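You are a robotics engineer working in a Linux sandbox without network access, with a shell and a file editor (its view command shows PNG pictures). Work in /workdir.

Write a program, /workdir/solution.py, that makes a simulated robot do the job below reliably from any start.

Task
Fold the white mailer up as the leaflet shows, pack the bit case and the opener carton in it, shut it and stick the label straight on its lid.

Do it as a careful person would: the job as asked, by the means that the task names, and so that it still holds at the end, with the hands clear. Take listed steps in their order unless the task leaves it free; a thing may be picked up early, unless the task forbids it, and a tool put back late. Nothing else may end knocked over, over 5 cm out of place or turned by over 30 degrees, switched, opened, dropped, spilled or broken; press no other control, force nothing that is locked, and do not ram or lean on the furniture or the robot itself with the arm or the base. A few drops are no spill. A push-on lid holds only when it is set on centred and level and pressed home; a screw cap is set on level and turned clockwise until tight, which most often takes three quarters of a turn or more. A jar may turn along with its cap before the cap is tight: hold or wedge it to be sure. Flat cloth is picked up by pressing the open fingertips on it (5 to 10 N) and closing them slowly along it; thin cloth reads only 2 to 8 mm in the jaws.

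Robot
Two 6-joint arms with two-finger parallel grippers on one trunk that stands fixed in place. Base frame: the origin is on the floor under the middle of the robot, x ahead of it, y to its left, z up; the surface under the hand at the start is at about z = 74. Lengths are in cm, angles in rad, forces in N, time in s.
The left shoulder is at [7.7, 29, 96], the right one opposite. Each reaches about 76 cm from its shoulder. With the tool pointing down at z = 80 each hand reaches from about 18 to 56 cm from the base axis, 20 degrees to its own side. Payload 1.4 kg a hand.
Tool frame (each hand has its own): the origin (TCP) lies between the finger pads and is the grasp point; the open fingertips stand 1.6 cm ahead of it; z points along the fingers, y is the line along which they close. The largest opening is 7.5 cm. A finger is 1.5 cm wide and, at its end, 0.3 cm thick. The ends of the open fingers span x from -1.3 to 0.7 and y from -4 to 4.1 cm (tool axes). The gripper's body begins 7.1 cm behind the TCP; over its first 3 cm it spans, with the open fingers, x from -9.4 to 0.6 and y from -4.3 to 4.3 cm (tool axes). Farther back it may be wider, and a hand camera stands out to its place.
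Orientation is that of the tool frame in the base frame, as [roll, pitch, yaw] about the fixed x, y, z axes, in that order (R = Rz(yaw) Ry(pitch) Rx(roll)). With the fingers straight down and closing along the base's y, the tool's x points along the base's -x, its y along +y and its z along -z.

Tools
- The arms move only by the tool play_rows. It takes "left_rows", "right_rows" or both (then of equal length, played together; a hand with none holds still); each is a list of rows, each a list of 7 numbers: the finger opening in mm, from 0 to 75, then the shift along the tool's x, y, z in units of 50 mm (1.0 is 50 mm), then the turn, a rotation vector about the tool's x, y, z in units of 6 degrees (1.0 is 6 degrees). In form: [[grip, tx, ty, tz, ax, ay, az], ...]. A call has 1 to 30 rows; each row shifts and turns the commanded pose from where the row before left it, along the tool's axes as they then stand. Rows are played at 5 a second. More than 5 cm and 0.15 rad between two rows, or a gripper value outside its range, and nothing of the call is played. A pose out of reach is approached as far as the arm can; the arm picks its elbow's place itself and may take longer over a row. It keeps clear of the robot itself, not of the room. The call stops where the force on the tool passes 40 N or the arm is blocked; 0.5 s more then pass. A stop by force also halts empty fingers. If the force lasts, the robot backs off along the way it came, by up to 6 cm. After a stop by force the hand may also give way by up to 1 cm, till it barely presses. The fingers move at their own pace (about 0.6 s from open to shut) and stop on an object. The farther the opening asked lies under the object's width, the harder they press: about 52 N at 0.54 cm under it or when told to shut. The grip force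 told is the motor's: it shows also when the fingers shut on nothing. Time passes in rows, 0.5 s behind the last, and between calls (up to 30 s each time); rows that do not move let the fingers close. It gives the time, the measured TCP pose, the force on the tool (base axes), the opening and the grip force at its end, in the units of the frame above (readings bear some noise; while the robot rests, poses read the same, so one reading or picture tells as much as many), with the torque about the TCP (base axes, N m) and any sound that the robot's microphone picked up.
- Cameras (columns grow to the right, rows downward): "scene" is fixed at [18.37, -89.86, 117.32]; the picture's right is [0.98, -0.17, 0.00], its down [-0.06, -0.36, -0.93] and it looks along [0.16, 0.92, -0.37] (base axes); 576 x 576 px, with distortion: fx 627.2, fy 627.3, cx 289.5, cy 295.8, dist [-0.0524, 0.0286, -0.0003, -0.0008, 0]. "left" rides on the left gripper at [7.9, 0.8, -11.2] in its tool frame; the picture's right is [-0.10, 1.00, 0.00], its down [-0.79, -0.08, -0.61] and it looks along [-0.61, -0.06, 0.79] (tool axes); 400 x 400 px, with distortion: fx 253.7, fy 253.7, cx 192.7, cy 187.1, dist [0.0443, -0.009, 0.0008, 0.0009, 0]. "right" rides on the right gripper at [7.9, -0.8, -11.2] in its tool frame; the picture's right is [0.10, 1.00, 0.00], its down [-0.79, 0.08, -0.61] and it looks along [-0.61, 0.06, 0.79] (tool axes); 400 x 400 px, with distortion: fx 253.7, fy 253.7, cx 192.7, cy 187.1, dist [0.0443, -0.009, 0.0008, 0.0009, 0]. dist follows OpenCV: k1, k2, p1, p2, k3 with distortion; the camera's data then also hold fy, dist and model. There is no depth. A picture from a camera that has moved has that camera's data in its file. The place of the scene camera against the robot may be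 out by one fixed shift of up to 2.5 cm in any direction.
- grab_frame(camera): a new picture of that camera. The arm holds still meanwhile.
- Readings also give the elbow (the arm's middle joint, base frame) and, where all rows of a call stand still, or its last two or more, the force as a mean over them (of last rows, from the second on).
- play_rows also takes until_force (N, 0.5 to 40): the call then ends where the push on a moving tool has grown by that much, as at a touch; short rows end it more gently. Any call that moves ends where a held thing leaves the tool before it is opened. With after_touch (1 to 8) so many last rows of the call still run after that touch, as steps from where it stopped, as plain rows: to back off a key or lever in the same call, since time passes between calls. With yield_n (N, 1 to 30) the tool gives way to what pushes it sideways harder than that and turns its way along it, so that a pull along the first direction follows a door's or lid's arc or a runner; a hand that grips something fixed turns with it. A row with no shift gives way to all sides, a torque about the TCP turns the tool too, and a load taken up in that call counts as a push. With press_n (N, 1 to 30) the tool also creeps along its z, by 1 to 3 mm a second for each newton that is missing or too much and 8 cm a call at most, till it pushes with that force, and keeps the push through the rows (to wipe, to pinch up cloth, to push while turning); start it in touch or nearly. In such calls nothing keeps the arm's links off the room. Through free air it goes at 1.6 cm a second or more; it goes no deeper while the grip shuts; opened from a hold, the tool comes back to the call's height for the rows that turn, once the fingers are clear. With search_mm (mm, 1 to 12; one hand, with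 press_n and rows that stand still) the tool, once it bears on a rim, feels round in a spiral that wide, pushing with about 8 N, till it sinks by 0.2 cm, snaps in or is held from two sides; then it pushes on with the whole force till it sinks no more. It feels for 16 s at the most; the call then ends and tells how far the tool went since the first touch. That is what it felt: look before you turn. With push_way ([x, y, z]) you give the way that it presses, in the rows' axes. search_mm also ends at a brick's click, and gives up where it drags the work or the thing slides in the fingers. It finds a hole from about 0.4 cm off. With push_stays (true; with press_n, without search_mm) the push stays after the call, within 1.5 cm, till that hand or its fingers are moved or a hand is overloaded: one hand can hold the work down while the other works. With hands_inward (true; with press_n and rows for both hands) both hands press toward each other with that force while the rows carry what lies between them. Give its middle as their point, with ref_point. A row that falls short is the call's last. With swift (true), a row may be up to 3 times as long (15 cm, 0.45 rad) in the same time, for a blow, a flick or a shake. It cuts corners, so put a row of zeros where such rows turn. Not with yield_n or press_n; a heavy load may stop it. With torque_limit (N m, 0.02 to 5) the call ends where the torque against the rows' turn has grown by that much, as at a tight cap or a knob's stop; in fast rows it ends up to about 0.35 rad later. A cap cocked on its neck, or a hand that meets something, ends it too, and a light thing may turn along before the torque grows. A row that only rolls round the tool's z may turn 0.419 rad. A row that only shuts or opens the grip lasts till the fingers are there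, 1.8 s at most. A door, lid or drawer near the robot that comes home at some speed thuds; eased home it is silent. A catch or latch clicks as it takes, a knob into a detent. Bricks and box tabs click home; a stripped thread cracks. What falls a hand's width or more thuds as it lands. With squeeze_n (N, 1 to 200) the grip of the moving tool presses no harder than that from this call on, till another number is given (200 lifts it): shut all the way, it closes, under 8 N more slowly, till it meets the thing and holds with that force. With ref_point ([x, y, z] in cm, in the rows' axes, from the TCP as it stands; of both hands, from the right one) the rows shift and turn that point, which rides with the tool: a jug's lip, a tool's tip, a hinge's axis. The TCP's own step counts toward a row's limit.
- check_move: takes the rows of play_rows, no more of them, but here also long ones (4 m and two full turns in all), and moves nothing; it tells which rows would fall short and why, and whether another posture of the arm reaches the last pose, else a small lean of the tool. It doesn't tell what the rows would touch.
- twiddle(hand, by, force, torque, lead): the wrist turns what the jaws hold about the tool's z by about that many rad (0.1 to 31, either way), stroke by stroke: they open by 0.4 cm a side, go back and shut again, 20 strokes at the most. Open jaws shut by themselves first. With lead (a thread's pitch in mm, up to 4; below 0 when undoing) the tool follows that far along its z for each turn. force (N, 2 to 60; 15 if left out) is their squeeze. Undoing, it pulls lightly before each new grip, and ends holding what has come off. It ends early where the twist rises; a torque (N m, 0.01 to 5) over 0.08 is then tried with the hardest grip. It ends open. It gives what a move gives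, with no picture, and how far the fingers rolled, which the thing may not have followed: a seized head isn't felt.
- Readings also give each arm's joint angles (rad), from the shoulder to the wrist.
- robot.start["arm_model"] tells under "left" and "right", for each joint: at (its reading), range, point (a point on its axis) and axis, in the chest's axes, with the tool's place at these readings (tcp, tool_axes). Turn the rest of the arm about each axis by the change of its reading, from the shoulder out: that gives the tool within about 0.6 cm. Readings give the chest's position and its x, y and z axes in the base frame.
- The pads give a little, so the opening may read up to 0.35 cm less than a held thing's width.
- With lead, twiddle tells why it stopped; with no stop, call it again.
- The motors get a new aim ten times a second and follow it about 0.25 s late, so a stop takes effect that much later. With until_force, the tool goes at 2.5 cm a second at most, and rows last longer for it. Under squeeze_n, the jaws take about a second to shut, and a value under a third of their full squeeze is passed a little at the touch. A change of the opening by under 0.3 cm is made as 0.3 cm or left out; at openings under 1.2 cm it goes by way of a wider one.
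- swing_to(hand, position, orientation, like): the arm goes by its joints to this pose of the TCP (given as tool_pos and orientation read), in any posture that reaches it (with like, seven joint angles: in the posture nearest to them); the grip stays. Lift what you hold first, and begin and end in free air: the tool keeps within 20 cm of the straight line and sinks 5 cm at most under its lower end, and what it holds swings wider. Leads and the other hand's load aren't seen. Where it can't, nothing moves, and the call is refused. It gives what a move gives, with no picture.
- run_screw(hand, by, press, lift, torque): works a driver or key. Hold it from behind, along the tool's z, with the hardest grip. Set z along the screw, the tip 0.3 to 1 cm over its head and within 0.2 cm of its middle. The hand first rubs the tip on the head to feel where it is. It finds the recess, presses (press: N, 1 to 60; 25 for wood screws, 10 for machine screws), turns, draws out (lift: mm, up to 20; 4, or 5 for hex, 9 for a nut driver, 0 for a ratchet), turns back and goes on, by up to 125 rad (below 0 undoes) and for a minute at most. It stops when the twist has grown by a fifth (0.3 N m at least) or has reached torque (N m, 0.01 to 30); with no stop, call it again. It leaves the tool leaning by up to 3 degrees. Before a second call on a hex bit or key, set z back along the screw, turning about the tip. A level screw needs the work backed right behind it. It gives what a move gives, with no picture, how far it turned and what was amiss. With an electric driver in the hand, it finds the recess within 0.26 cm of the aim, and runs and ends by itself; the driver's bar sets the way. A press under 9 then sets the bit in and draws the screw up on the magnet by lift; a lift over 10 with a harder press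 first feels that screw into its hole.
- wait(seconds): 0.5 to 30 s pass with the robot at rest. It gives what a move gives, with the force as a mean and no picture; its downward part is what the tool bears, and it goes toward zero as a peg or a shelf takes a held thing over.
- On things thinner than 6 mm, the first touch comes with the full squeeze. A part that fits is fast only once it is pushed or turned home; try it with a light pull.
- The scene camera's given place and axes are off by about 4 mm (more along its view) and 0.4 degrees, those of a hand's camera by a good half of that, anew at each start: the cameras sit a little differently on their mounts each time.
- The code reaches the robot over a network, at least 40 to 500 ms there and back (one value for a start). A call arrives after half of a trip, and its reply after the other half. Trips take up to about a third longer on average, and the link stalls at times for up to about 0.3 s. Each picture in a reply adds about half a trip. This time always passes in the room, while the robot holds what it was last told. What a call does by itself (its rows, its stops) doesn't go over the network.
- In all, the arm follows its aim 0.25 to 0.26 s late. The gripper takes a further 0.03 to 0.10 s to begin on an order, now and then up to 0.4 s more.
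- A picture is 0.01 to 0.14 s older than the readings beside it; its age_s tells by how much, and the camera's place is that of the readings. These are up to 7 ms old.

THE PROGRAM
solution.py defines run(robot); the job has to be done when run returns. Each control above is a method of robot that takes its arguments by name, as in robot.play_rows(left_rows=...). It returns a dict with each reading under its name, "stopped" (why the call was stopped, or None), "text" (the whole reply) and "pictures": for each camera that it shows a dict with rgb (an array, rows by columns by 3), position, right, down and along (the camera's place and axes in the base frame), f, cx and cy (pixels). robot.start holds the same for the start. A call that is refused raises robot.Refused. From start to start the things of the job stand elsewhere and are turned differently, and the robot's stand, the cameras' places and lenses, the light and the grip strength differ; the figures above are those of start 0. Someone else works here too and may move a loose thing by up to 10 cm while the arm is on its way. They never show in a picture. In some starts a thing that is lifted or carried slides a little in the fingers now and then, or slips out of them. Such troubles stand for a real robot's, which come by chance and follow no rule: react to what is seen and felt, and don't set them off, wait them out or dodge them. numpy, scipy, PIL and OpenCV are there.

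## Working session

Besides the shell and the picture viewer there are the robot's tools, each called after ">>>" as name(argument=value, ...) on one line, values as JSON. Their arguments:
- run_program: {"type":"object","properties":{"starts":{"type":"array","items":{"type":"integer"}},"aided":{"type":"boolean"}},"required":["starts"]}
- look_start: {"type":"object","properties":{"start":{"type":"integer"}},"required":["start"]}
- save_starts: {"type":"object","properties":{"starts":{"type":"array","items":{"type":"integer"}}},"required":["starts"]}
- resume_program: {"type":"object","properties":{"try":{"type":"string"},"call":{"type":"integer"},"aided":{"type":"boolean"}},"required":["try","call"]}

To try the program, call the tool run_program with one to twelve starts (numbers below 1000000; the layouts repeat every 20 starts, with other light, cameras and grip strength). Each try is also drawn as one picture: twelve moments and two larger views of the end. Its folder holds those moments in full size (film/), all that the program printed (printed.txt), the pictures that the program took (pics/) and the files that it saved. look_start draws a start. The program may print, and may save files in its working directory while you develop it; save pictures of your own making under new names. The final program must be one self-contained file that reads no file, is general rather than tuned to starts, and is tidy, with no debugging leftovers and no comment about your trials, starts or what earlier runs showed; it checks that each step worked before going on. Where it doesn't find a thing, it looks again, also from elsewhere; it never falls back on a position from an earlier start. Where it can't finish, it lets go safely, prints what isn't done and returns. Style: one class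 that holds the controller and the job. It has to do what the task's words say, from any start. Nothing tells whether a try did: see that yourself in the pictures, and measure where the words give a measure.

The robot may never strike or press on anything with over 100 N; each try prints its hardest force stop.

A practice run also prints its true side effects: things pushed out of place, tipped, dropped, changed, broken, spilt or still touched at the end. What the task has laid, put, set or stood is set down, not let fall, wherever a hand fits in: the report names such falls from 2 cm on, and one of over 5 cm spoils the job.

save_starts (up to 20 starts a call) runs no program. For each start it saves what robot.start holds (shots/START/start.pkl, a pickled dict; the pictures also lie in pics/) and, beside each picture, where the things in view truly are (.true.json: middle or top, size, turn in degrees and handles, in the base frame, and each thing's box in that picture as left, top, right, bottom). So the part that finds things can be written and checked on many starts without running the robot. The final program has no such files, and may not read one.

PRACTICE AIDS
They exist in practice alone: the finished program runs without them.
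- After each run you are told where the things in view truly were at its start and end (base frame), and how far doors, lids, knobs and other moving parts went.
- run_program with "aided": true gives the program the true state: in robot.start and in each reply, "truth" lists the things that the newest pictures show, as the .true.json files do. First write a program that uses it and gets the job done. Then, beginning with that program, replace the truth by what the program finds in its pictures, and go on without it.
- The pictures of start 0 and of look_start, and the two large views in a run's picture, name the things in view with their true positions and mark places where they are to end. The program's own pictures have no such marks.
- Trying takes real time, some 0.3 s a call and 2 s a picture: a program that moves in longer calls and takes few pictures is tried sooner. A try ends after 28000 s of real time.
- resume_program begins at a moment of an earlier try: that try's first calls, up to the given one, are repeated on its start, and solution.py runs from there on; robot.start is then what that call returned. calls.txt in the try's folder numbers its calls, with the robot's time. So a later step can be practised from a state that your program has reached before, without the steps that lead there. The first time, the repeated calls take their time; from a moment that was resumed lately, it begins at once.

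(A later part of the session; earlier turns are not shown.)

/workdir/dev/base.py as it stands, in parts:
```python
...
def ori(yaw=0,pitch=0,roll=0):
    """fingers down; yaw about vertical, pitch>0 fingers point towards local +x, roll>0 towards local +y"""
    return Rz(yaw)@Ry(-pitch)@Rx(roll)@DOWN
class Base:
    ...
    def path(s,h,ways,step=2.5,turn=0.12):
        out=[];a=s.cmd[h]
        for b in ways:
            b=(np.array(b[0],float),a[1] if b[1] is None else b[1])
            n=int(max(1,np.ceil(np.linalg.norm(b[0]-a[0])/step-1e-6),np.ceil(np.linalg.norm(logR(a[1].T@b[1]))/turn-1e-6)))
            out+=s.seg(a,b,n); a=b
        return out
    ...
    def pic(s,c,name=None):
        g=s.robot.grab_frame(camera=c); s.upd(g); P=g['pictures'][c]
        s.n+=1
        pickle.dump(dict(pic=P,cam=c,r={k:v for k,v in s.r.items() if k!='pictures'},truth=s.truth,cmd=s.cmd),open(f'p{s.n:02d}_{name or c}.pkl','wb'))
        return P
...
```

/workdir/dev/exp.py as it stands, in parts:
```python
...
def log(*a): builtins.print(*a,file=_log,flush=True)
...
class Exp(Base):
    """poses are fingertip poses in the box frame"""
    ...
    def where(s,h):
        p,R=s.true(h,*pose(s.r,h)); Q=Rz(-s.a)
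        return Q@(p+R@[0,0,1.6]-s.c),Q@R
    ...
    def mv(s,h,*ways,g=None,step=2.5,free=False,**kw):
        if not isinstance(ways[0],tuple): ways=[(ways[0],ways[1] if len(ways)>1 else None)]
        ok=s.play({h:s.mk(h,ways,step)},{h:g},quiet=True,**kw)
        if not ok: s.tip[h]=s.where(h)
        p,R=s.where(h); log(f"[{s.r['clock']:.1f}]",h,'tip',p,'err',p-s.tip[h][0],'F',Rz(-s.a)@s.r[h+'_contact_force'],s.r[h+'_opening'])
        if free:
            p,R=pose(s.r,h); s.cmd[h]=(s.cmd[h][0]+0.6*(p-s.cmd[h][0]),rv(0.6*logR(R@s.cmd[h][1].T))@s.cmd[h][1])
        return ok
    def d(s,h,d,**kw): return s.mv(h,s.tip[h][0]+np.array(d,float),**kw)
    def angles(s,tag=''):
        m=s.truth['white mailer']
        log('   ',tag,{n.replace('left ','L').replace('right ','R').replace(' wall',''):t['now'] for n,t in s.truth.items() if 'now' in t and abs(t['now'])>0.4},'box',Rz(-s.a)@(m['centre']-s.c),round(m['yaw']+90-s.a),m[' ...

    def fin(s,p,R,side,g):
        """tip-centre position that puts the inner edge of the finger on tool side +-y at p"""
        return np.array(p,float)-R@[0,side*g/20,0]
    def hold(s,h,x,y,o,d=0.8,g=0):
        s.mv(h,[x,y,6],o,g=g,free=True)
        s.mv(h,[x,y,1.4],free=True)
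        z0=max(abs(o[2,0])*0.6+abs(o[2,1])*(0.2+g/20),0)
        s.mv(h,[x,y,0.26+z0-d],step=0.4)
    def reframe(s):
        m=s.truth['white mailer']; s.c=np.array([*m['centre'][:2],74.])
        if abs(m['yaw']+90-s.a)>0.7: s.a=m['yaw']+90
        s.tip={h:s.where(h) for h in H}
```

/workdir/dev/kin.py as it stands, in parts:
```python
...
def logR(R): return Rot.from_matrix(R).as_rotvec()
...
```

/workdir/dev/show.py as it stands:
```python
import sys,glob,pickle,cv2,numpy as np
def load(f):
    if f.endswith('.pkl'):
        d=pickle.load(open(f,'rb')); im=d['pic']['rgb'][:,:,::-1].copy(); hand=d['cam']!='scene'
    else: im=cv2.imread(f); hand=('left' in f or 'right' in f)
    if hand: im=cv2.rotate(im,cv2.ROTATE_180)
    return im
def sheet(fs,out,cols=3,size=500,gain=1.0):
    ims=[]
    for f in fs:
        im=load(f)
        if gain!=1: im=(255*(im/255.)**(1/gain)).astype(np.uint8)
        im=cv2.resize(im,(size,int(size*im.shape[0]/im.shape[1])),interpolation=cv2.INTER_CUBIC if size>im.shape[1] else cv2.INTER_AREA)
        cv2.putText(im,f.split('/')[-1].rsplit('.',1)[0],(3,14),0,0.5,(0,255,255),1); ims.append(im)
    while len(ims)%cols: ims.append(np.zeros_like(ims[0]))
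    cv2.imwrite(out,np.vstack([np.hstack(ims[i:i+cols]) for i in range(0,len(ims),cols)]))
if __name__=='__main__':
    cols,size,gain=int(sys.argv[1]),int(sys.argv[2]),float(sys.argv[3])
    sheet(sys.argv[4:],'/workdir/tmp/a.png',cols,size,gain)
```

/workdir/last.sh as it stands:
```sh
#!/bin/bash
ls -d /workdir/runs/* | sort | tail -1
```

```bash
cd /workdir; d=$(./last.sh); cat $d/log.txt; python3 dev/show.py 3 500 1.3 $d/p*.pkl
```

```text
[2.9] left tip [-6.   14.08 10.1 ] err [-0.    0.08  0.1 ] F [-0.01 -0.2   1.  ] 0.0
[7.1] right tip [-1.06 -6.98  5.97] err [-0.06  0.02 -0.03] F [-4.9  -1.96  1.3 ] 0.0
[8.2] right tip [-0.88 -7.14  1.68] err [ 0.12 -0.14  0.28] F [0.3  0.09 2.  ] 0.0
[10.1] right tip [-1.07 -6.73 -0.07] err [-0.07  0.27  0.57] F [ 0.97 -4.75 11.7 ] 0.0
[11.9] left tip [-9.34  4.89  4.33] err [-0.12 -0.11 -0.04] F [ 1.14 -1.36  1.  ] 6.03
[13.1] left tip [-9.22  4.97  1.47] err [ 0.01 -0.03  0.1 ] F [-1.78  0.49  2.3 ] 6.03
[14.6] left tip [-9.32  5.05  0.04] err [-0.1   0.05  0.08] F [-0.11  1.91  3.8 ] 6.03
z -0.2711328153262104
[15.6] left tip [-9.32  5.04  0.08] err [-0.1   0.04 -0.02] F [-0.5   2.03 -0.1 ] 6.03
[17.7] left tip [-8.05  5.3   0.04] err [-0.73  0.3  -0.05] F [-4.19  2.31  1.6 ] 6.03
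    pushed {} box [0.22 0.39 0.1 ] -2 0
[19.4] left tip [-7.39  4.88  1.08] err [-0.24 -0.12 -0.28] F [-0.19  0.21 -2.7 ] 6.03
    15 {'front': 1.1} box [0.42 0.38 0.1 ] -3 0
[20.7] left tip [-6.83  4.86  2.27] err [-0.16 -0.14 -0.27] F [ 0.4  -0.02 -1.8 ] 6.03
    30 {'front': 1.1} box [0.42 0.38 0.1 ] -3 0
[22.1] left tip [-6.04  4.87  3.33] err [-0.15 -0.13 -0.23] F [ 0.09 -0.3  -0.9 ] 6.03
    45 {'front': 1.1} box [0.42 0.38 0.1 ] -3 0
[23.4] left tip [-5.03  4.76  4.25] err [-0.16 -0.24 -0.09] F [-2.05  1.    0.  ] 6.03
    60 {'front': 1.1} box [0.42 0.38 0.1 ] -3 0
[24.9] left tip [-7.8   4.77  5.7 ] err [ 0.08 -0.23 -0.14] F [ 1.95 -3.1  -1.8 ] 6.03
    released {'front': 1.1} box [0.42 0.38 0.1 ] -3 0
[25.8] left tip [-7.8   4.77  5.7 ] err [ 0.07 -0.23 -0.14] F [ 1.91 -1.9  -1.2 ] 6.03
    later {'front': 1.1} box [0.42 0.38 0.1 ] -3 0
```

View /workdir/tmp/a.png

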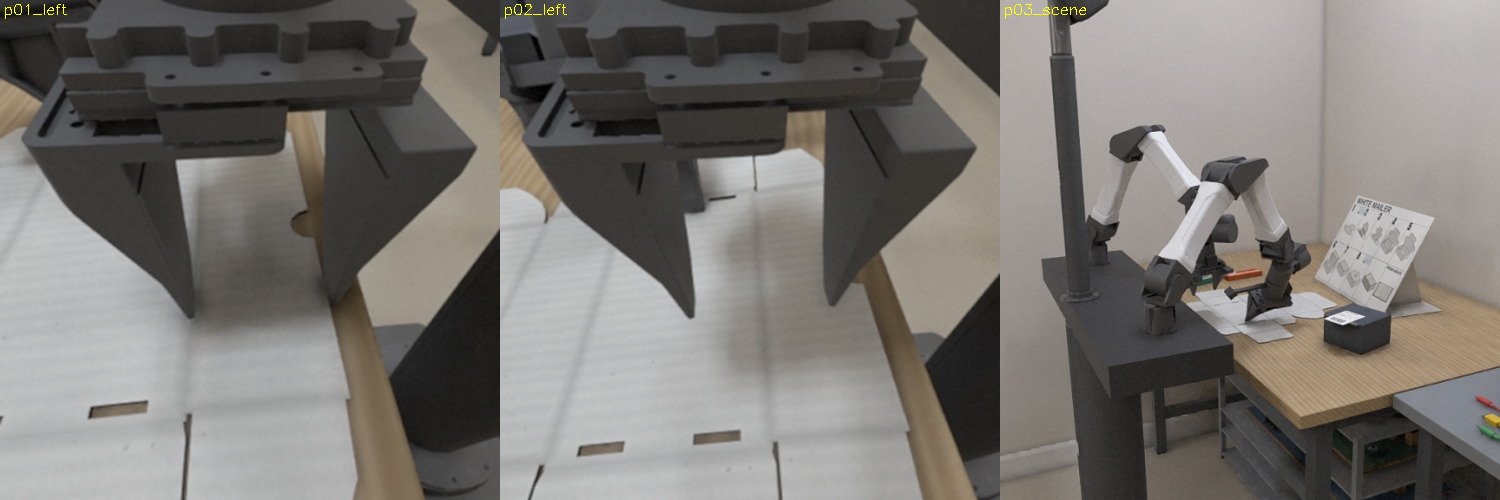

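```bash
cd /workdir; cat > solution.py <<'E'
import sys; sys.path.insert(0,'/workdir/dev')
from exp import *
def run(robot):
    b=Exp(robot,11); L,R=H
    b.mv(L,[-6,14,10],ori(-70,0,0),g=0,free=True)
    b.hold(R,0,0,ori(0,0,15),d=0.5)
    b.d(R,[-4.5,0,0],step=0.7); b.d(R,[0,0,4]); b.angles('dragged'); b.reframe()
    b.hold(R,1,-7,ori(0,0,30),d=1.0)
    o=ori(-90,0,15)
    b.mv(L,[-13,5,4],o,free=True)
    b.mv(L,[-13,5,-1.5],free=True)
    b.mv(L,[-11.2,5,-1.2]); b.angles('in'); b.pic(L)
    def at(a,r=4.0):
        a=np.radians(a); return np.array([-5.4-r*np.cos(a)-0.5*np.sin(a),5,r*np.sin(a)-0.4*np.cos(a)+0.13])
    b.mv(L,[-11.6,5,0],ori(-90,0,30)); b.angles('up')
    b.mv(L,at(10,5)); b.angles('up')
    for a in (15,25,35,45,60,75,90,105,120):
        o=ori(-90,0,30 if a<100 else 45)
        b.mv(L,*[(at(x,4.5),o) for x in np.linspace(max(5,a-45),a,4)],step=1); b.angles(f'at {a}')
        b.mv(L,*[(at(x,4.5),None) for x in np.linspace(a,max(0,a-55),4)],step=1); b.angles('   rel')
    b.pic(L)
    robot.wait(seconds=20); b.d(L,[0,0,0]); b.angles('later')
    b.pic('scene')
E
```

```text
(no output)
```

>>> run_program(starts=[11], aided=true)

```text
start 11: the program ran to its end; ended at 83 s after 37 calls; force stops 0; side effects: swap box is still touched; picture: runs/012_start11/film.png
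truly, at the start (base frame, cm): white mailer middle [37.8, 2.7, 74.1], turned -87.0 degrees; bit case middle [37.4, 34.9, 74.9], turned -164.0 degrees; white mailer inside top [38.2, 2.7, 74.3], turned -87.0 degrees; opener carton middle [54.1, 35.6, 74.9], turned -175.0 degrees; label middle [50.2, -30.5, 81.5], turned -74.0 degrees; white mailer left inner wall middle [36.9, 22.1, 74.1], turned to 0.0 degrees (shut 90.0, open 0.0); white mailer left wall top middle [37.0, 18.6, 74.1], turned to 0.0 degrees (shut 90.0, open 0.0); white mailer left outer wall middle [37.2, 15.1, 74.1], turned to -0.0 degrees (shut 90.0, open 0.0); white mailer left front ear middle [28.8, 13.6, 74.1], turned to -0.0 degrees (shut 90.0, open 0.0); white mailer left back ear middle [45.6, 14.4, 74.1], turned to 0.0 degrees (shut 90.0, open 0.0); white mailer left lid wing middle [54.2, 14.0, 74.1], turned to 0.0 degrees (shut 90.0, open 0.0); white mailer front wall middle [29.3, 2.3, 74.1], turned to 0.0 degrees (shut 90.0, open 0.0); white mailer back wall middle [46.3, 3.1, 74.1], turned to -0.0 degrees (shut 90.0, open 0.0); label feeder middle [54.3, -29.3, 77.7], turned -74.0 degrees; white mailer right inner wall middle [38.7, -16.7, 74.1], turned to 0.0 degrees (shut 90.0, open 0.0); white mailer lid middle [54.7, 3.5, 74.1], turned to -0.0 degrees (shut 90.0, open 0.0)
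truly, at the end (base frame, cm): white mailer middle [35.1, 3.7, 74.1], turned -88.0 degrees; bit case middle [37.4, 34.9, 74.9], turned -164.0 degrees; white mailer inside top [35.5, 3.7, 74.3], turned -88.0 degrees; opener carton middle [54.1, 35.6, 74.9], turned -175.0 degrees; label middle [50.2, -30.5, 81.5], turned -74.0 degrees; white mailer right outer wall middle [35.5, -8.8, 74.2], turned to 0.0 degrees (shut 90.0, open 0.0); white mailer front wall middle [26.6, 3.4, 74.1], turned to 0.0 degrees (shut 90.0, open 0.0); white mailer right wall top middle [35.6, -12.3, 74.2], turned to -0.0 degrees (shut 90.0, open 0.0); white mailer right back ear middle [43.9, -7.4, 74.2], turned to 0.0 degrees (shut 90.0, open 0.0); white mailer left front ear middle [26.3, 14.8, 74.2], turned to 0.0 degrees (shut 90.0, open 0.0); white mailer right front ear middle [27.1, -7.9, 74.2], turned to 0.0 degrees (shut 90.0, open 0.0); white mailer back wall middle [43.7, 4.0, 74.1], turned to 0.0 degrees (shut 90.0, open 0.0); white mailer right inner wall middle [35.7, -15.7, 74.2], turned to -0.0 degrees (shut 90.0, open 0.0); white mailer left outer wall middle [34.7, 16.2, 74.2], turned to 0.0 degrees (shut 90.0, open 0.0); white mailer left wall top middle [34.6, 19.7, 74.2], turned to -0.0 degrees (shut 90.0, open 0.0); white mailer right lid wing middle [52.4, -6.3, 74.2], turned to 0.0 degrees (shut 90.0, open 0.0)
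truly, parts that move: white mailer left inner wall turns from 90 (shut) to 0 (open) degrees: 0 at the start, 0 to 0 on the way, 0 at the end; white mailer left wall top turns from 90 (shut) to 0 (open) degrees: 0 at the start, 0 to 0 on the way, -0 at the end; white mailer left outer wall turns from 90 (shut) to 0 (open) degrees: -0 at the start, -0 to -0 on the way, 0 at the end; white mailer left front ear turns from 90 (shut) to 0 (open) degrees: -0 at the start, -0 to -0 on the way, 0 at the end; white mailer left back ear turns from 90 (shut) to 0 (open) degrees: 0 at the start, 0 to 0 on the way, 0 at the end; white mailer left lid wing turns from 90 (shut) to 0 (open) degrees: 0 at the start, 0 to 0 on the way, 0 at the end; white mailer front wall turns from 90 (shut) to 0 (open) degrees: 0 at the start, 0 to 0 on the way, 0 at the end; white mailer back wall turns from 90 (shut) to 0 (open) degrees: -0 at the start, -0 to -0 on the way, 0 at the end
```

```bash
cd /workdir; d=$(./last.sh); cat $d/log.txt; python3 dev/show.py 3 500 1.3 $d/p*.pkl
```

```text
[2.9] left tip [-6.   14.08 10.1 ] err [-0.    0.08  0.1 ] F [-0.01 -0.2   1.  ] 0.0
[7.5] right tip [0.35 0.09 6.15] err [0.35 0.09 0.15] F [-3.33 -2.54  0.3 ] 0.0
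[8.6] right tip [-0.07 -0.2   1.67] err [-0.07 -0.2   0.27] F [0.21 0.19 1.8 ] 0.0
[10.1] right tip [-0.04 -0.02 -0.05] err [-0.04 -0.02  0.14] F [-0.94 -0.76  2.8 ] 0.0
[12.3] right tip [-3.38  0.9  -0.06] err [1.12 0.9  0.13] F [6.31 0.09 7.  ] 0.0
[13.4] right tip [-4.49  0.18  3.37] err [ 0.01  0.18 -0.44] F [-0.73 -0.66 -2.6 ] 0.0
    dragged {} box [-2.56  0.83  0.2 ] -1 0
[14.8] right tip [ 0.9  -6.92  5.54] err [-0.1   0.08 -0.46] F [ 4.47  1.95 -2.1 ] 0.0
[16.0] right tip [ 1.14 -6.99  1.51] err [0.14 0.01 0.11] F [-0.97  0.93  2.5 ] 0.0
[17.9] right tip [ 0.73 -6.79 -0.05] err [-0.27  0.21  0.59] F [-0.01 -3.1   9.9 ] 0.0
[20.1] left tip [-13.     5.16   4.05] err [0.   0.16 0.05] F [ 0.23 -1.91 -1.9 ] 0.0
[21.0] left cmd [21.37  8.32 74.28] err [0.06 0.23 5.62] rot [-0.5  0.5 -0. ] F [1.0, -0.6, -0.1] open 0.0 ["left hand out of reach, approached as far as the arm can: row 1 (row 1: the arm would meet the robot's body; s"]
[21.0] left tip [-13.02   5.19   4.02] err [0. 0. 0.] F [ 0.98 -0.63 -0.1 ] 0.0
[21.9] left cmd [23.19  8.38 74.57] err [-1.76  0.17  5.33] rot [ 0.1 -0.   0. ] F [0.7, -0.1, 0.2] open 0.0 ["left hand out of reach, approached as far as the arm can: row 1 (row 1: the arm would meet the robot's body; s"]
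[21.9] left tip [-13.02   5.19   4.02] err [0. 0. 0.] F [ 0.7  -0.12  0.2 ] 0.0
    in {} box [-0.09  0.2   0.1 ] 0 0
[23.2] left cmd [22.44  8.36 75.51] err [-1.02  0.19  4.38] rot [-1.1 15.6  0. ] F [0.3, -1.3, -0.9] open 0.0 ["left hand out of reach, approached as far as the arm can: row 1 (row 1: the arm would meet the robot's body; s"]
[23.2] left tip [-13.03   5.19   4.01] err [0. 0. 0.] F [ 0.25 -1.31 -0.9 ] 0.0
    up {} box [-0.09  0.2   0.1 ] 0 0
[24.3] left tip [-10.34   5.13   0.55] err [ 0.07  0.13 -0.05] F [-0.7   2.83  2.  ] 0.0
    up {} box [-0.09  0.2   0.1 ] 0 0
[26.2] left tip [-9.9   4.99  0.74] err [-0.03 -0.01 -0.17] F [ 1.18 -0.64 -1.9 ] 0.0
    at 15 {} box [-0.09  0.2   0.1 ] 0 0
[27.8] left cmd [24.14  8.4  75.2 ] err [-0.02 -0.02  0.53] rot [-0.1  2.1 -0.4] F [0.4, 0.9, 2.2] open 0.0 ["left hand out of reach, approached as far as the arm can: row 4 (row 4: the arm would meet the robot's body; s"]
[27.8] left tip [-9.98  4.97  0.21] err [0. 0. 0.] F [0.43 0.89 2.2 ] 0.0
       rel {} box [-0.09  0.2   0.1 ] 0 0
[29.3] left tip [-9.62  5.06  1.51] err [ 0.07  0.06 -0.16] F [-0.43 -0.79 -2.6 ] 0.0
    at 25 {} box [-0.09  0.2   0.1 ] 0 0
[30.9] left tip [-9.83  4.98  0.07] err [ 0.07 -0.02  0.34] F [-0.57  0.92  2.8 ] 0.0
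       rel {} box [-0.09  0.2   0.1 ] 0 0
[32.4] left tip [-9.37  4.92  2.69] err [ 0.   -0.08  0.3 ] F [-1.12 -0.56 -2.3 ] 0.0
    at 35 {} box [-0.09  0.2   0.1 ] 0 0
[33.9] left tip [-9.82  5.04  0.24] err [0.08 0.04 0.51] F [-0.07  0.8   2.5 ] 0.0
       rel {} box [-0.09  0.2   0.1 ] 0 0
[36.1] left tip [-8.8   4.97  3.17] err [ 0.14 -0.03  0.14] F [-1.33 -0.75 -3.5 ] 0.0
    at 45 {} box [-0.09  0.2   0.1 ] 0 0
[38.2] left tip [-9.93  4.98  0.16] err [-0.03 -0.02  0.43] F [0.61 0.18 2.1 ] 0.0
       rel {} box [-0.09  0.2   0.1 ] 0 0
[40.6] left tip [-7.87  5.1   4.18] err [0.21 0.1  0.35] F [-0.62 -0.68 -1.5 ] 0.0
    at 60 {} box [-0.09  0.2   0.1 ] 0 0
[42.7] left tip [-9.94  5.07  0.53] err [-0.01  0.07  0.41] F [1.12 0.46 0.9 ] 0.0
       rel {} box [-0.09  0.2   0.1 ] 0 0
[45.1] left tip [-6.87  5.07  4.64] err [0.18 0.07 0.27] F [-2.08  0.47 -2.6 ] 0.0
    at 75 {} box [-0.09  0.3   0.1 ] 0 0
[47.3] left tip [-9.71  5.06  1.74] err [0.09 0.06 0.44] F [0.53 0.98 2.  ] 0.0
       rel {} box [-0.09  0.3   0.1 ] 0 0
[49.6] left tip [-5.62  5.08  4.93] err [0.28 0.08 0.3 ] F [-0.43 -0.89  0.5 ] 0.0
    at 90 {} box [-0.09  0.3   0.1 ] 0 0
[51.8] left tip [-9.31  5.06  2.82] err [0.06 0.06 0.43] F [-1.06  1.24  0.8 ] 0.0
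       rel {} box [-0.09  0.3   0.1 ] 0 0
[54.4] left tip [-4.66  5.14  4.87] err [0.06 0.14 0.29] F [-1.44  1.65  1.5 ] 0.0
    at 105 {} box [-0.09  0.3   0.1 ] 0 0
[56.5] left cmd [25.14  8.42 78.46] err [0.59 0.12 0.75] rot [-0.   2.3 -0.3] F [-0.1, 0.4, 1.9] open 0.0 ["left hand out of reach, approached as far as the arm can: row 7 (row 7: the arm would meet the robot's body; s"]
[56.5] left tip [-8.13  5.1   4.01] err [0. 0. 0.] F [-0.09  0.4   1.9 ] 0.0
       rel {} box [-0.09  0.3   0.1 ] 0 0
[58.8] left tip [-3.5   5.09  4.44] err [0.09 0.09 0.21] F [-2.64  1.89  1.6 ] 0.0
    at 120 {} box [-0.09  0.3   0.1 ] 0 0
[61.0] left tip [-7.58  4.87  4.14] err [ 0.18 -0.13  0.1 ] F [-0.09  0.3   1.8 ] 0.0
       rel {} box [-0.09  0.3   0.1 ] 0 0
[82.9] left tip [-7.58  4.9   4.12] err [ 0.18 -0.1   0.08] F [0.43 0.89 0.7 ] 0.0
    later {} box [-0.09  0.3   0.1 ] 0 0
```

View /workdir/tmp/a.png

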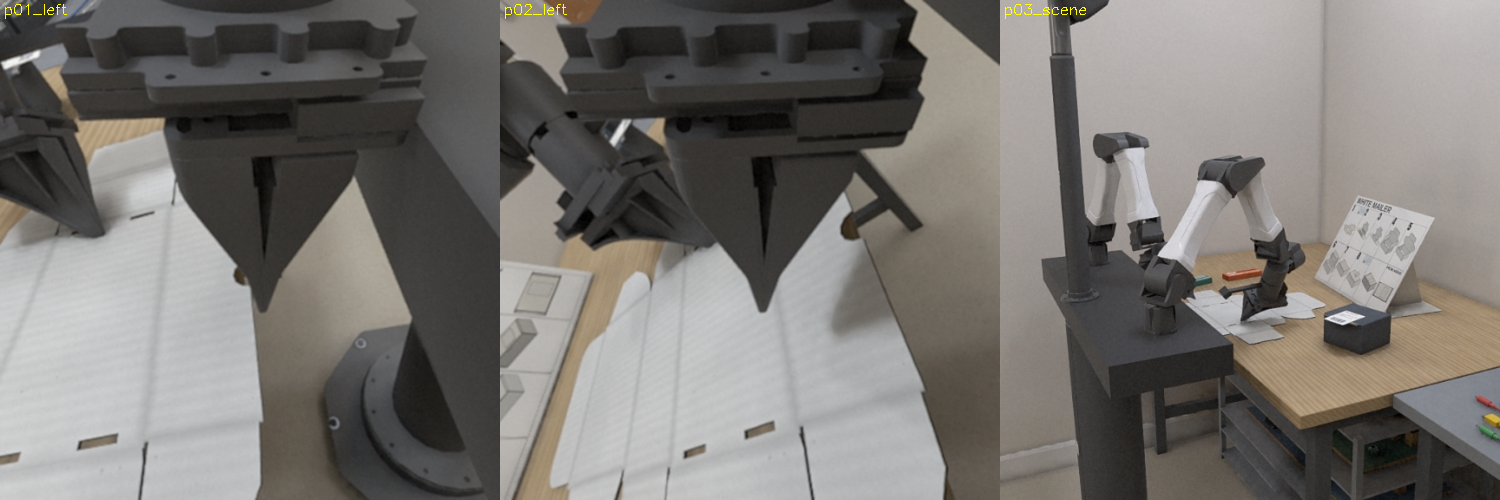

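```bash
cd /workdir; cat > solution.py <<'E'
import sys; sys.path.insert(0,'/workdir/dev')
from exp import *
import re
def run(robot):
    b=Base(robot); h='left'
    robot.swing_to(hand='right',position=[35,-40,92],orientation=list(Rot.from_matrix(ori(0,0,0)).as_euler('xyz')))
    p0=np.array([42,5,88.]);R0=ori(-20,0,0)
    robot.swing_to(hand=h,position=list(p0),orientation=list(Rot.from_matrix(R0).as_euler('xyz')))
    out=[]
    for yaw,pi,ro in [(0,0,0),(0,-20,0),(0,20,0),(0,40,0),(0,0,30),(0,0,-30),(-45,0,0),(-90,0,0),(-90,0,15),(-90,0,30),(-90,0,50),(-90,0,-20),(-90,30,0),(-90,-30,0),(30,0,0),(-120,0,0)]:
      line=[]
      for z in (73,76,80,84,88,92):
        R=ori(yaw,pi,ro)
        xs=np.arange(37,8,-1.)
        P=[(np.array([x,5,z])-R@[0,0,1.6],R) for x in xs]
        a=(p0,R0);rows=[]
        for q in P:
            rows.append([0.,*map(float,a[1].T@(q[0]-a[0])/5),*map(float,np.degrees(logR(a[1].T@q[1]))/6)]); a=q
        r=robot.check_move(left_rows=rows)
        out.append((yaw,pi,ro,z,r['text']))
        m=re.search(r'row (\d+)[^;]*?body',r['text'])
        line.append(xs[int(m.group(1))-1] if m else None)
      log(yaw,pi,ro,line)
    log(out[0][-1]); log(out[45][-1]); log(out[-1][-1])
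    pickle.dump(out,open('map.pkl','wb'))
E
```

```text
(no output)
```

>>> run_program(starts=[0])

```text
start 0: the program ran to its end; ended at 19 s after 98 calls; force stops 0; side effects: none; picture: runs/013_start0/film.png
truly, at the start (base frame, cm): white mailer middle [29.2, -3.4, 74.1], turned -81.0 degrees; bit case middle [27.1, 31.7, 74.9], turned 56.0 degrees; white mailer inside top [29.6, -3.3, 74.3], turned -81.0 degrees; opener carton middle [38.4, 27.7, 74.9], turned 87.0 degrees; label middle [36.3, -43.3, 81.5], turned -115.0 degrees; white mailer left wall top middle [26.8, 12.4, 74.1], turned to 0.0 degrees (shut 90.0, open 0.0); white mailer left inner wall middle [26.3, 15.8, 74.1], turned to 0.0 degrees (shut 90.0, open 0.0); white mailer right outer wall middle [31.0, -15.8, 74.1], turned to -0.0 degrees (shut 90.0, open 0.0); white mailer left outer wall middle [27.3, 9.0, 74.1], turned to -0.0 degrees (shut 90.0, open 0.0); white mailer left back ear middle [35.8, 9.1, 74.1], turned to 0.0 degrees (shut 90.0, open 0.0); white mailer right back ear middle [39.2, -13.4, 74.1], turned to 0.0 degrees (shut 90.0, open 0.0); white mailer right wall top middle [31.6, -19.2, 74.1], turned to 0.0 degrees (shut 90.0, open 0.0); white mailer back wall middle [37.6, -2.1, 74.1], turned to -0.0 degrees (shut 90.0, open 0.0); white mailer right front ear middle [22.6, -15.9, 74.1], turned to -0.0 degrees (shut 90.0, open 0.0); white mailer right inner wall middle [32.1, -22.6, 74.1], turned to 0.0 degrees (shut 90.0, open 0.0); white mailer front wall middle [20.8, -4.7, 74.1], turned to 0.0 degrees (shut 90.0, open 0.0)
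truly, at the end (base frame, cm): white mailer middle [29.2, -3.4, 74.1], turned -81.0 degrees; bit case middle [27.1, 31.7, 74.9], turned 56.0 degrees; white mailer inside top [29.6, -3.3, 74.3], turned -81.0 degrees; opener carton middle [38.4, 27.7, 74.9], turned 87.0 degrees; label middle [36.3, -43.3, 81.5], turned -115.0 degrees; white mailer left lid wing middle [44.4, 9.5, 74.1], turned to 0.0 degrees (shut 90.0, open 0.0); white mailer lid middle [45.9, -0.9, 74.1], turned to -0.0 degrees (shut 90.0, open 0.0); white mailer left back ear middle [35.8, 9.1, 74.1], turned to 0.0 degrees (shut 90.0, open 0.0); label feeder middle [40.2, -45.1, 77.7], turned -115.0 degrees; white mailer back wall middle [37.6, -2.1, 74.1], turned to -0.0 degrees (shut 90.0, open 0.0); white mailer tuck flap middle [53.9, 0.3, 74.1], turned to -0.0 degrees (shut 90.0, open 0.0); white mailer left outer wall middle [27.3, 9.0, 74.1], turned to -0.0 degrees (shut 90.0, open 0.0); white mailer left wall top middle [26.8, 12.4, 74.1], turned to 0.0 degrees (shut 90.0, open 0.0); white mailer right lid wing middle [47.5, -11.3, 74.1], turned to 0.0 degrees (shut 90.0, open 0.0); white mailer right back ear middle [39.2, -13.4, 74.1], turned to 0.0 degrees (shut 90.0, open 0.0); white mailer left inner wall middle [26.3, 15.8, 74.1], turned to 0.0 degrees (shut 90.0, open 0.0)
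truly, parts that move: white mailer left wall top turns from 90 (shut) to 0 (open) degrees: 0 at the start, 0 to 0 on the way, 0 at the end; white mailer left inner wall turns from 90 (shut) to 0 (open) degrees: 0 at the start, 0 to 0 on the way, 0 at the end; white mailer right outer wall turns from 90 (shut) to 0 (open) degrees: -0 at the start, -0 to -0 on the way, -0 at the end; white mailer left outer wall turns from 90 (shut) to 0 (open) degrees: -0 at the start, -0 to -0 on the way, -0 at the end; white mailer left back ear turns from 90 (shut) to 0 (open) degrees: 0 at the start, 0 to 0 on the way, 0 at the end; white mailer right back ear turns from 90 (shut) to 0 (open) degrees: 0 at the start, 0 to 0 on the way, 0 at the end; white mailer right wall top turns from 90 (shut) to 0 (open) degrees: 0 at the start, 0 to 0 on the way, 0 at the end; white mailer back wall turns from 90 (shut) to 0 (open) degrees: -0 at the start, -0 to -0 on the way, -0 at the end
```

```bash
cd /workdir; d=$(./last.sh); cat $d/log.txt | cut -c1-900
```

```text
0 0 0 [np.float64(25.0), np.float64(16.0), np.float64(16.0), np.float64(16.0), None, None]
0 -20 0 [np.float64(14.0), np.float64(15.0), np.float64(16.0), None, None, None]
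0 20 0 [np.float64(30.0), np.float64(30.0), np.float64(18.0), np.float64(17.0), None, None]
0 40 0 [np.float64(32.0), np.float64(32.0), np.float64(32.0), np.float64(18.0), np.float64(10.0), np.float64(10.0)]
0 0 30 [np.float64(26.0), np.float64(16.0), None, None, None, None]
0 0 -30 [np.float64(26.0), np.float64(24.0), np.float64(16.0), np.float64(16.0), None, None]
-45 0 0 [np.float64(22.0), np.float64(21.0), np.float64(20.0), np.float64(19.0), None, None]
-90 0 0 [np.float64(22.0), np.float64(22.0), np.float64(21.0), np.float64(20.0), None, None]
-90 0 15 [np.float64(24.0), np.float64(24.0), np.float64(24.0), np.float64(21.0), None, None]
-90 0 30 [np.float64(26.0), np.float64(25.0), np.float64(25.0), np.float64(23.0), np.float64(18.0), np.float64(12.0)]
-90 0 50 [np.float64(33.0), np.float64(32.0), np.float64(27.0), np.float64(26.0), np.float64(20.0), np.float64(17.0)]
-90 0 -20 [np.float64(19.0), np.float64(19.0), np.float64(19.0), np.float64(19.0), None, None]
-90 30 0 [np.float64(22.0), np.float64(22.0), np.float64(22.0), np.float64(20.0), None, None]
-90 -30 0 [np.float64(22.0), np.float64(22.0), None, None, None, None]
30 0 0 [np.float64(24.0), np.float64(19.0), np.float64(19.0), np.float64(18.0), None, None]
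-120 0 0 [np.float64(26.0), np.float64(26.0), np.float64(24.0), np.float64(20.0), None, None]
left hand would fall short: row 13, 14, 15, 16, 17, 18, 19, 20, 21, 22, 23, 24, 25, 26, 27, 28, 29 (row 13: the arm would meet the robot's body; short by 0.8 cm and 0.0 rad; no clear posture reaches the last pose from here)
left hand would fall short: row 18, 19, 20, 21, 22, 23, 24, 25, 26, 27, 28, 29 (row 18: the arm would meet the robot's body; short by 0.7 cm and 0.0 rad; no clear posture reaches the last pose from here)
every row is in reach
```

```bash
cd /workdir; cat > solution.py <<'E'
import sys; sys.path.insert(0,'/workdir/dev')
from exp import *
def run(robot):
    b=Exp(robot,11); L,R=H
    def lift(h,edge,u,o,L_,pre,top,g=60):
        edge=np.array([*edge,0.]);u=np.array([*u,0.]); side=np.sign(o[:,1]@u)
        F=lambda p: b.fin(p,o,side,g)
        b.mv(h,F(edge+0.6*u+[0,0,4]),o,g=g,free=True)
        b.mv(h,F(edge+0.6*u+[0,0,1]),free=True)
        z0=F(edge)[2]
        b.mv(h,F(edge+0.6*u+[0,0,-0.6]),step=0.4)
        z=b.where(h)[0][2]-z0+0.0; log('z',z)
        b.mv(h,F(edge+0.6*u+[0,0,z]))
        b.mv(h,F(edge-pre*u+[0,0,z]),step=0.3); b.angles('pushed'); b.pic(h)
        for a0,a1 in zip([0]+top,top):
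            W=[(F(edge-L_*u+(L_-pre)*(u*np.cos(a)+EZ*np.sin(a))+[0,0,z+0.3*min(1,a*5)]),None) for a in np.radians(np.linspace(a0,a1,4)[1:])]
            b.mv(h,*W,step=0.8); b.angles(a1)
        b.pic(h)
        b.d(h,4*u+[0,0,1.5]); b.angles('released')
        b.d(h,[0,0,0]); b.angles('later')
    b.mv(L,[0,26,10],ori(0,0,-10),g=0,free=True)
    b.hold(R,0,12,ori(20,0,35),d=1.3)
    lift(L,(0,22.25),(0,1),ori(0,0,-7),6.3,1.6,[15,30,45,60],g=45)
    b.d(L,[0,0,6]); b.d(R,[0,0,6]); b.reframe()
    # one hand
    h=R;g=72
    o=ori(0,0,5); F=lambda p: b.fin(p,o,-1,g)
    b.mv(h,F([0,-22.7,5]),o,g=g,free=True)
    b.mv(h,F([0,-22.7,1]),free=True)
    b.mv(h,F([0,-22.7,-0.6]),step=0.4); z=b.where(h)[0][2]-F([0,0,0])[2]; log('z',z)
    o=ori(0,0,2.0)
    b.mv(h,F([0,-22.7,z-0.8]),o)
    b.d(h,[0,0,0],g=0,squeeze_n=5); b.angles('squeezed'); b.pic(h)
    for a in (10,20,30,45):
        g=b.r[h+'_opening']*10; 
        o=ori(0,0,-a)
        b.mv(h,b.fin([0,-15.7,z+0.26-0.8],o,1,g),o,step=0.5); b.angles(a)
    b.pic(h)
    b.d(h,[0,-1,0],g=75); b.d(h,[0,-2,5]); b.angles('rel')
    b.pic('scene')
E
```

```text
(no output)
```

>>> run_program(starts=[11], aided=true)

```text
start 11: the program ran to its end; ended at 50 s after 33 calls; force stops 0; side effects: none; picture: runs/014_start11/film.png
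truly, at the start (base frame, cm): white mailer middle [37.8, 2.7, 74.1], turned -87.0 degrees; bit case middle [37.4, 34.9, 74.9], turned -164.0 degrees; white mailer inside top [38.2, 2.7, 74.3], turned -87.0 degrees; opener carton middle [54.1, 35.6, 74.9], turned -175.0 degrees; label middle [50.2, -30.5, 81.5], turned -74.0 degrees; white mailer left inner wall middle [36.9, 22.1, 74.1], turned to 0.0 degrees (shut 90.0, open 0.0); white mailer left wall top middle [37.0, 18.6, 74.1], turned to 0.0 degrees (shut 90.0, open 0.0); white mailer left outer wall middle [37.2, 15.1, 74.1], turned to -0.0 degrees (shut 90.0, open 0.0); white mailer left front ear middle [28.8, 13.6, 74.1], turned to -0.0 degrees (shut 90.0, open 0.0); white mailer left back ear middle [45.6, 14.4, 74.1], turned to 0.0 degrees (shut 90.0, open 0.0); white mailer left lid wing middle [54.2, 14.0, 74.1], turned to 0.0 degrees (shut 90.0, open 0.0); white mailer front wall middle [29.3, 2.3, 74.1], turned to 0.0 degrees (shut 90.0, open 0.0); white mailer back wall middle [46.3, 3.1, 74.1], turned to -0.0 degrees (shut 90.0, open 0.0); label feeder middle [54.3, -29.3, 77.7], turned -74.0 degrees; white mailer right inner wall middle [38.7, -16.7, 74.1], turned to 0.0 degrees (shut 90.0, open 0.0); white mailer lid middle [54.7, 3.5, 74.1], turned to -0.0 degrees (shut 90.0, open 0.0)
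truly, at the end (base frame, cm): white mailer middle [37.6, 1.9, 74.2], turned -87.0 degrees; bit case middle [37.4, 34.9, 74.9], turned -164.0 degrees; white mailer inside top [38.0, 2.0, 74.3], turned -87.0 degrees; opener carton middle [54.1, 35.6, 74.9], turned -175.0 degrees; label middle [50.2, -30.5, 81.5], turned -74.0 degrees; white mailer right wall top middle [38.4, -14.0, 74.2], turned to 0.2 degrees (shut 90.0, open 0.0); white mailer right inner wall middle [38.6, -17.4, 74.2], turned to 0.0 degrees (shut 90.0, open 0.0); white mailer right outer wall middle [38.2, -10.5, 74.2], turned to -0.0 degrees (shut 90.0, open 0.0); white mailer right front ear middle [29.8, -9.8, 74.2], turned to 0.0 degrees (shut 90.0, open 0.0); white mailer right back ear middle [46.6, -9.0, 74.2], turned to 0.0 degrees (shut 90.0, open 0.0); white mailer left inner wall middle [36.7, 21.3, 74.6], turned to 8.0 degrees (shut 90.0, open 0.0); white mailer left wall top middle [36.9, 17.9, 74.2], turned to 0.5 degrees (shut 90.0, open 0.0); white mailer left outer wall middle [37.0, 14.4, 74.2], turned to 0.0 degrees (shut 90.0, open 0.0); white mailer left back ear middle [45.5, 13.7, 74.2], turned to 0.0 degrees (shut 90.0, open 0.0); white mailer left front ear middle [28.7, 12.9, 74.2], turned to 0.0 degrees (shut 90.0, open 0.0); white mailer right lid wing middle [55.1, -7.7, 74.2], turned to 0.0 degrees (shut 90.0, open 0.0)
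truly, parts that move: white mailer left inner wall turns from 90 (shut) to 0 (open) degrees: 0 at the start, 0 to 27.8 on the way, 8 at the end; white mailer left wall top turns from 90 (shut) to 0 (open) degrees: 0 at the start, 0 to 15.5 on the way, 0.5 at the end; white mailer left outer wall turns from 90 (shut) to 0 (open) degrees: -0 at the start, -0 to -0 on the way, 0 at the end; white mailer left front ear turns from 90 (shut) to 0 (open) degrees: -0 at the start, -0 to -0 on the way, 0 at the end; white mailer left back ear turns from 90 (shut) to 0 (open) degrees: 0 at the start, 0 to 0 on the way, 0 at the end; white mailer left lid wing turns from 90 (shut) to 0 (open) degrees: 0 at the start, 0 to 0 on the way, 0 at the end; white mailer front wall turns from 90 (shut) to 0 (open) degrees: 0 at the start, 0 to 0 on the way, 0 at the end; white mailer back wall turns from 90 (shut) to 0 (open) degrees: -0 at the start, -0 to -0 on the way, -0 at the end
```

```bash
cd /workdir; d=$(./last.sh); cat $d/log.txt; python3 dev/show.py 3 500 1.3 $d/p*.pkl
```

```text
[1.7] left tip [ 0.17 25.97 10.16] err [ 0.17 -0.03  0.16] F [ 0.08 -0.4   1.  ] 0.0
[7.3] right tip [ 0.31 12.06  6.16] err [0.31 0.06 0.16] F [-7.91 -6.22  0.7 ] 0.0
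[8.4] right tip [-0.05 11.8   1.71] err [-0.05 -0.2   0.31] F [2.59 1.78 0.5 ] 0.0
[10.4] right tip [-0.21 12.25 -0.25] err [-0.21  0.25  0.67] F [ 5.98 -0.49  7.8 ] 0.0
[12.0] left tip [-0.06 20.57  4.28] err [-0.06 -0.05  0.01] F [-3.58  0.48  1.7 ] 4.46
[13.1] left tip [ 0.08 20.68  1.37] err [0.08 0.06 0.09] F [ 0.09 -0.1   1.7 ] 4.46
[14.6] left tip [-0.16 20.63  0.04] err [-0.16  0.01  0.37] F [-1.33  1.47 11.3 ] 4.44
z -0.233350786857835
[15.5] left tip [-0.14 20.64  0.08] err [-0.14  0.02  0.04] F [1.87 1.41 3.4 ] 4.44
[17.9] left tip [-0.29 19.96 -0.08] err [-0.29  1.54 -0.12] F [-2.49  8.43  7.5 ] 4.51
    pushed {} box [-0.09  0.3   0.1 ] 0 0
[19.5] left tip [-0.25 19.85  1.08] err [-0.25  1.59 -0.48] F [ 1.44  6.84 -1.2 ] 4.51
    15 {'Linner': 4.8, 'Lwall top': 5.1} box [-0.09  0.3   0.1 ] 0 0
[20.8] left tip [-0.24 19.55  2.19] err [-0.24  1.76 -0.5 ] F [ 0.19  5.9  -1.9 ] 4.51
    30 {'Linner': 10.1, 'Lwall top': 10.3} box [-0.09  0.3   0.1 ] 0 0
[22.2] left tip [-0.28 19.    3.3 ] err [-0.28  1.96 -0.36] F [ 0.75  7.07 -0.3 ] 4.53
    45 {'Linner': 16.8, 'Lwall top': 15.1} box [-0.09  0.3   0.1 ] 0 0
[23.5] left tip [-0.3  18.22  4.19] err [-0.3   2.16 -0.23] F [1.04 6.86 1.6 ] 4.53
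    60 {'Linner': 27.8, 'Lwall top': 15.5} box [-0.09  0.3   0.1 ] 0 0
[25.0] left tip [-0.06 20.15  5.61] err [-0.06  0.08 -0.3 ] F [ 2.08 -0.4  -1.5 ] 4.46
    released {'Linner': 8.0} box [-0.09  0.3   0.1 ] 0 0
[25.9] left tip [-0.06 20.14  5.61] err [-0.06  0.07 -0.3 ] F [ 2.49 -0.32 -1.7 ] 4.46
    later {'Linner': 8.0} box [-0.09  0.3   0.1 ] 0 0
[27.2] left tip [-0.18 20.08 11.79] err [-0.18  0.01 -0.12] F [-0.18  0.41 -1.7 ] 4.46
[28.6] right tip [-0.32 12.19  4.53] err [-0.32  0.19 -0.55] F [-1.17 -1.34 -1.6 ] 0.0
[31.9] right tip [ -0.35 -18.76   4.84] err [-0.35  0.35 -0.48] F [ 4.79  1.77 -1.3 ] 7.25
[33.0] right tip [  0.02 -19.11   1.5 ] err [0.02 0.   0.18] F [-0.48  0.32  1.7 ] 7.25
[34.5] right tip [ -0.05 -19.18   0.05] err [-0.05 -0.07  0.34] F [-2.71 -0.07 11.3 ] 7.22
z -0.26142261667975664
[35.5] right tip [ -0.09 -19.21  -0.26] err [-0.09 -0.11  0.67] F [-0.22 -0.39 19.  ] 7.2
[41.2] right tip [ -0.12 -19.22  -0.27] err [-0.12 -0.11  0.67] F [-0.2  -0.09 18.8 ] 6.97
    squeezed {'Linner': 8.0} box [-0.01 -0.2   0.2 ] 0 0
[43.2] right tip [ -0.08 -18.66   0.3 ] err [-0.08  0.47  0.49] F [ 3.68  1.52 13.7 ] 5.24
    10 {'Linner': 8.0} box [-0.01 -0.3   0.2 ] 0 0
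[44.6] right tip [ -0.1  -18.01   0.5 ] err [-0.1   0.15  0.41] F [-2.47  0.62 12.4 ] 3.1
    20 {'Linner': 8.0, 'Lwall top': 0.5} box [-0.03 -0.6   0.2 ] 0 0
[45.9] right tip [ -0.13 -17.48   0.39] err [-0.13 -0.44  0.41] F [-2.8  -1.97  5.5 ] 1.1
    30 {'Linner': 8.0, 'Lwall top': 0.5} box [-0.15 -0.99  0.2 ] 0 0
[47.2] right tip [ -0.2  -16.86   0.2 ] err [-0.2  -0.77  0.61] F [-5.29 -3.75  5.8 ] 0.0
    45 {'Linner': 8.0, 'Lwall top': 0.5} box [-0.15 -0.99  0.2 ] 0 0
[48.6] right tip [  0.06 -19.18   2.79] err [ 0.06 -2.09  3.2 ] F [ 6.    6.01 19.9 ] 7.38
[49.9] right tip [ -0.08 -19.52   4.48] err [-0.08 -0.43 -0.11] F [ 4.51  4.28 -3.1 ] 7.5
    rel {'Linner': 8.0, 'Lwall top': 0.5} box [-0.15 -1.09  0.2 ] 0 0
```

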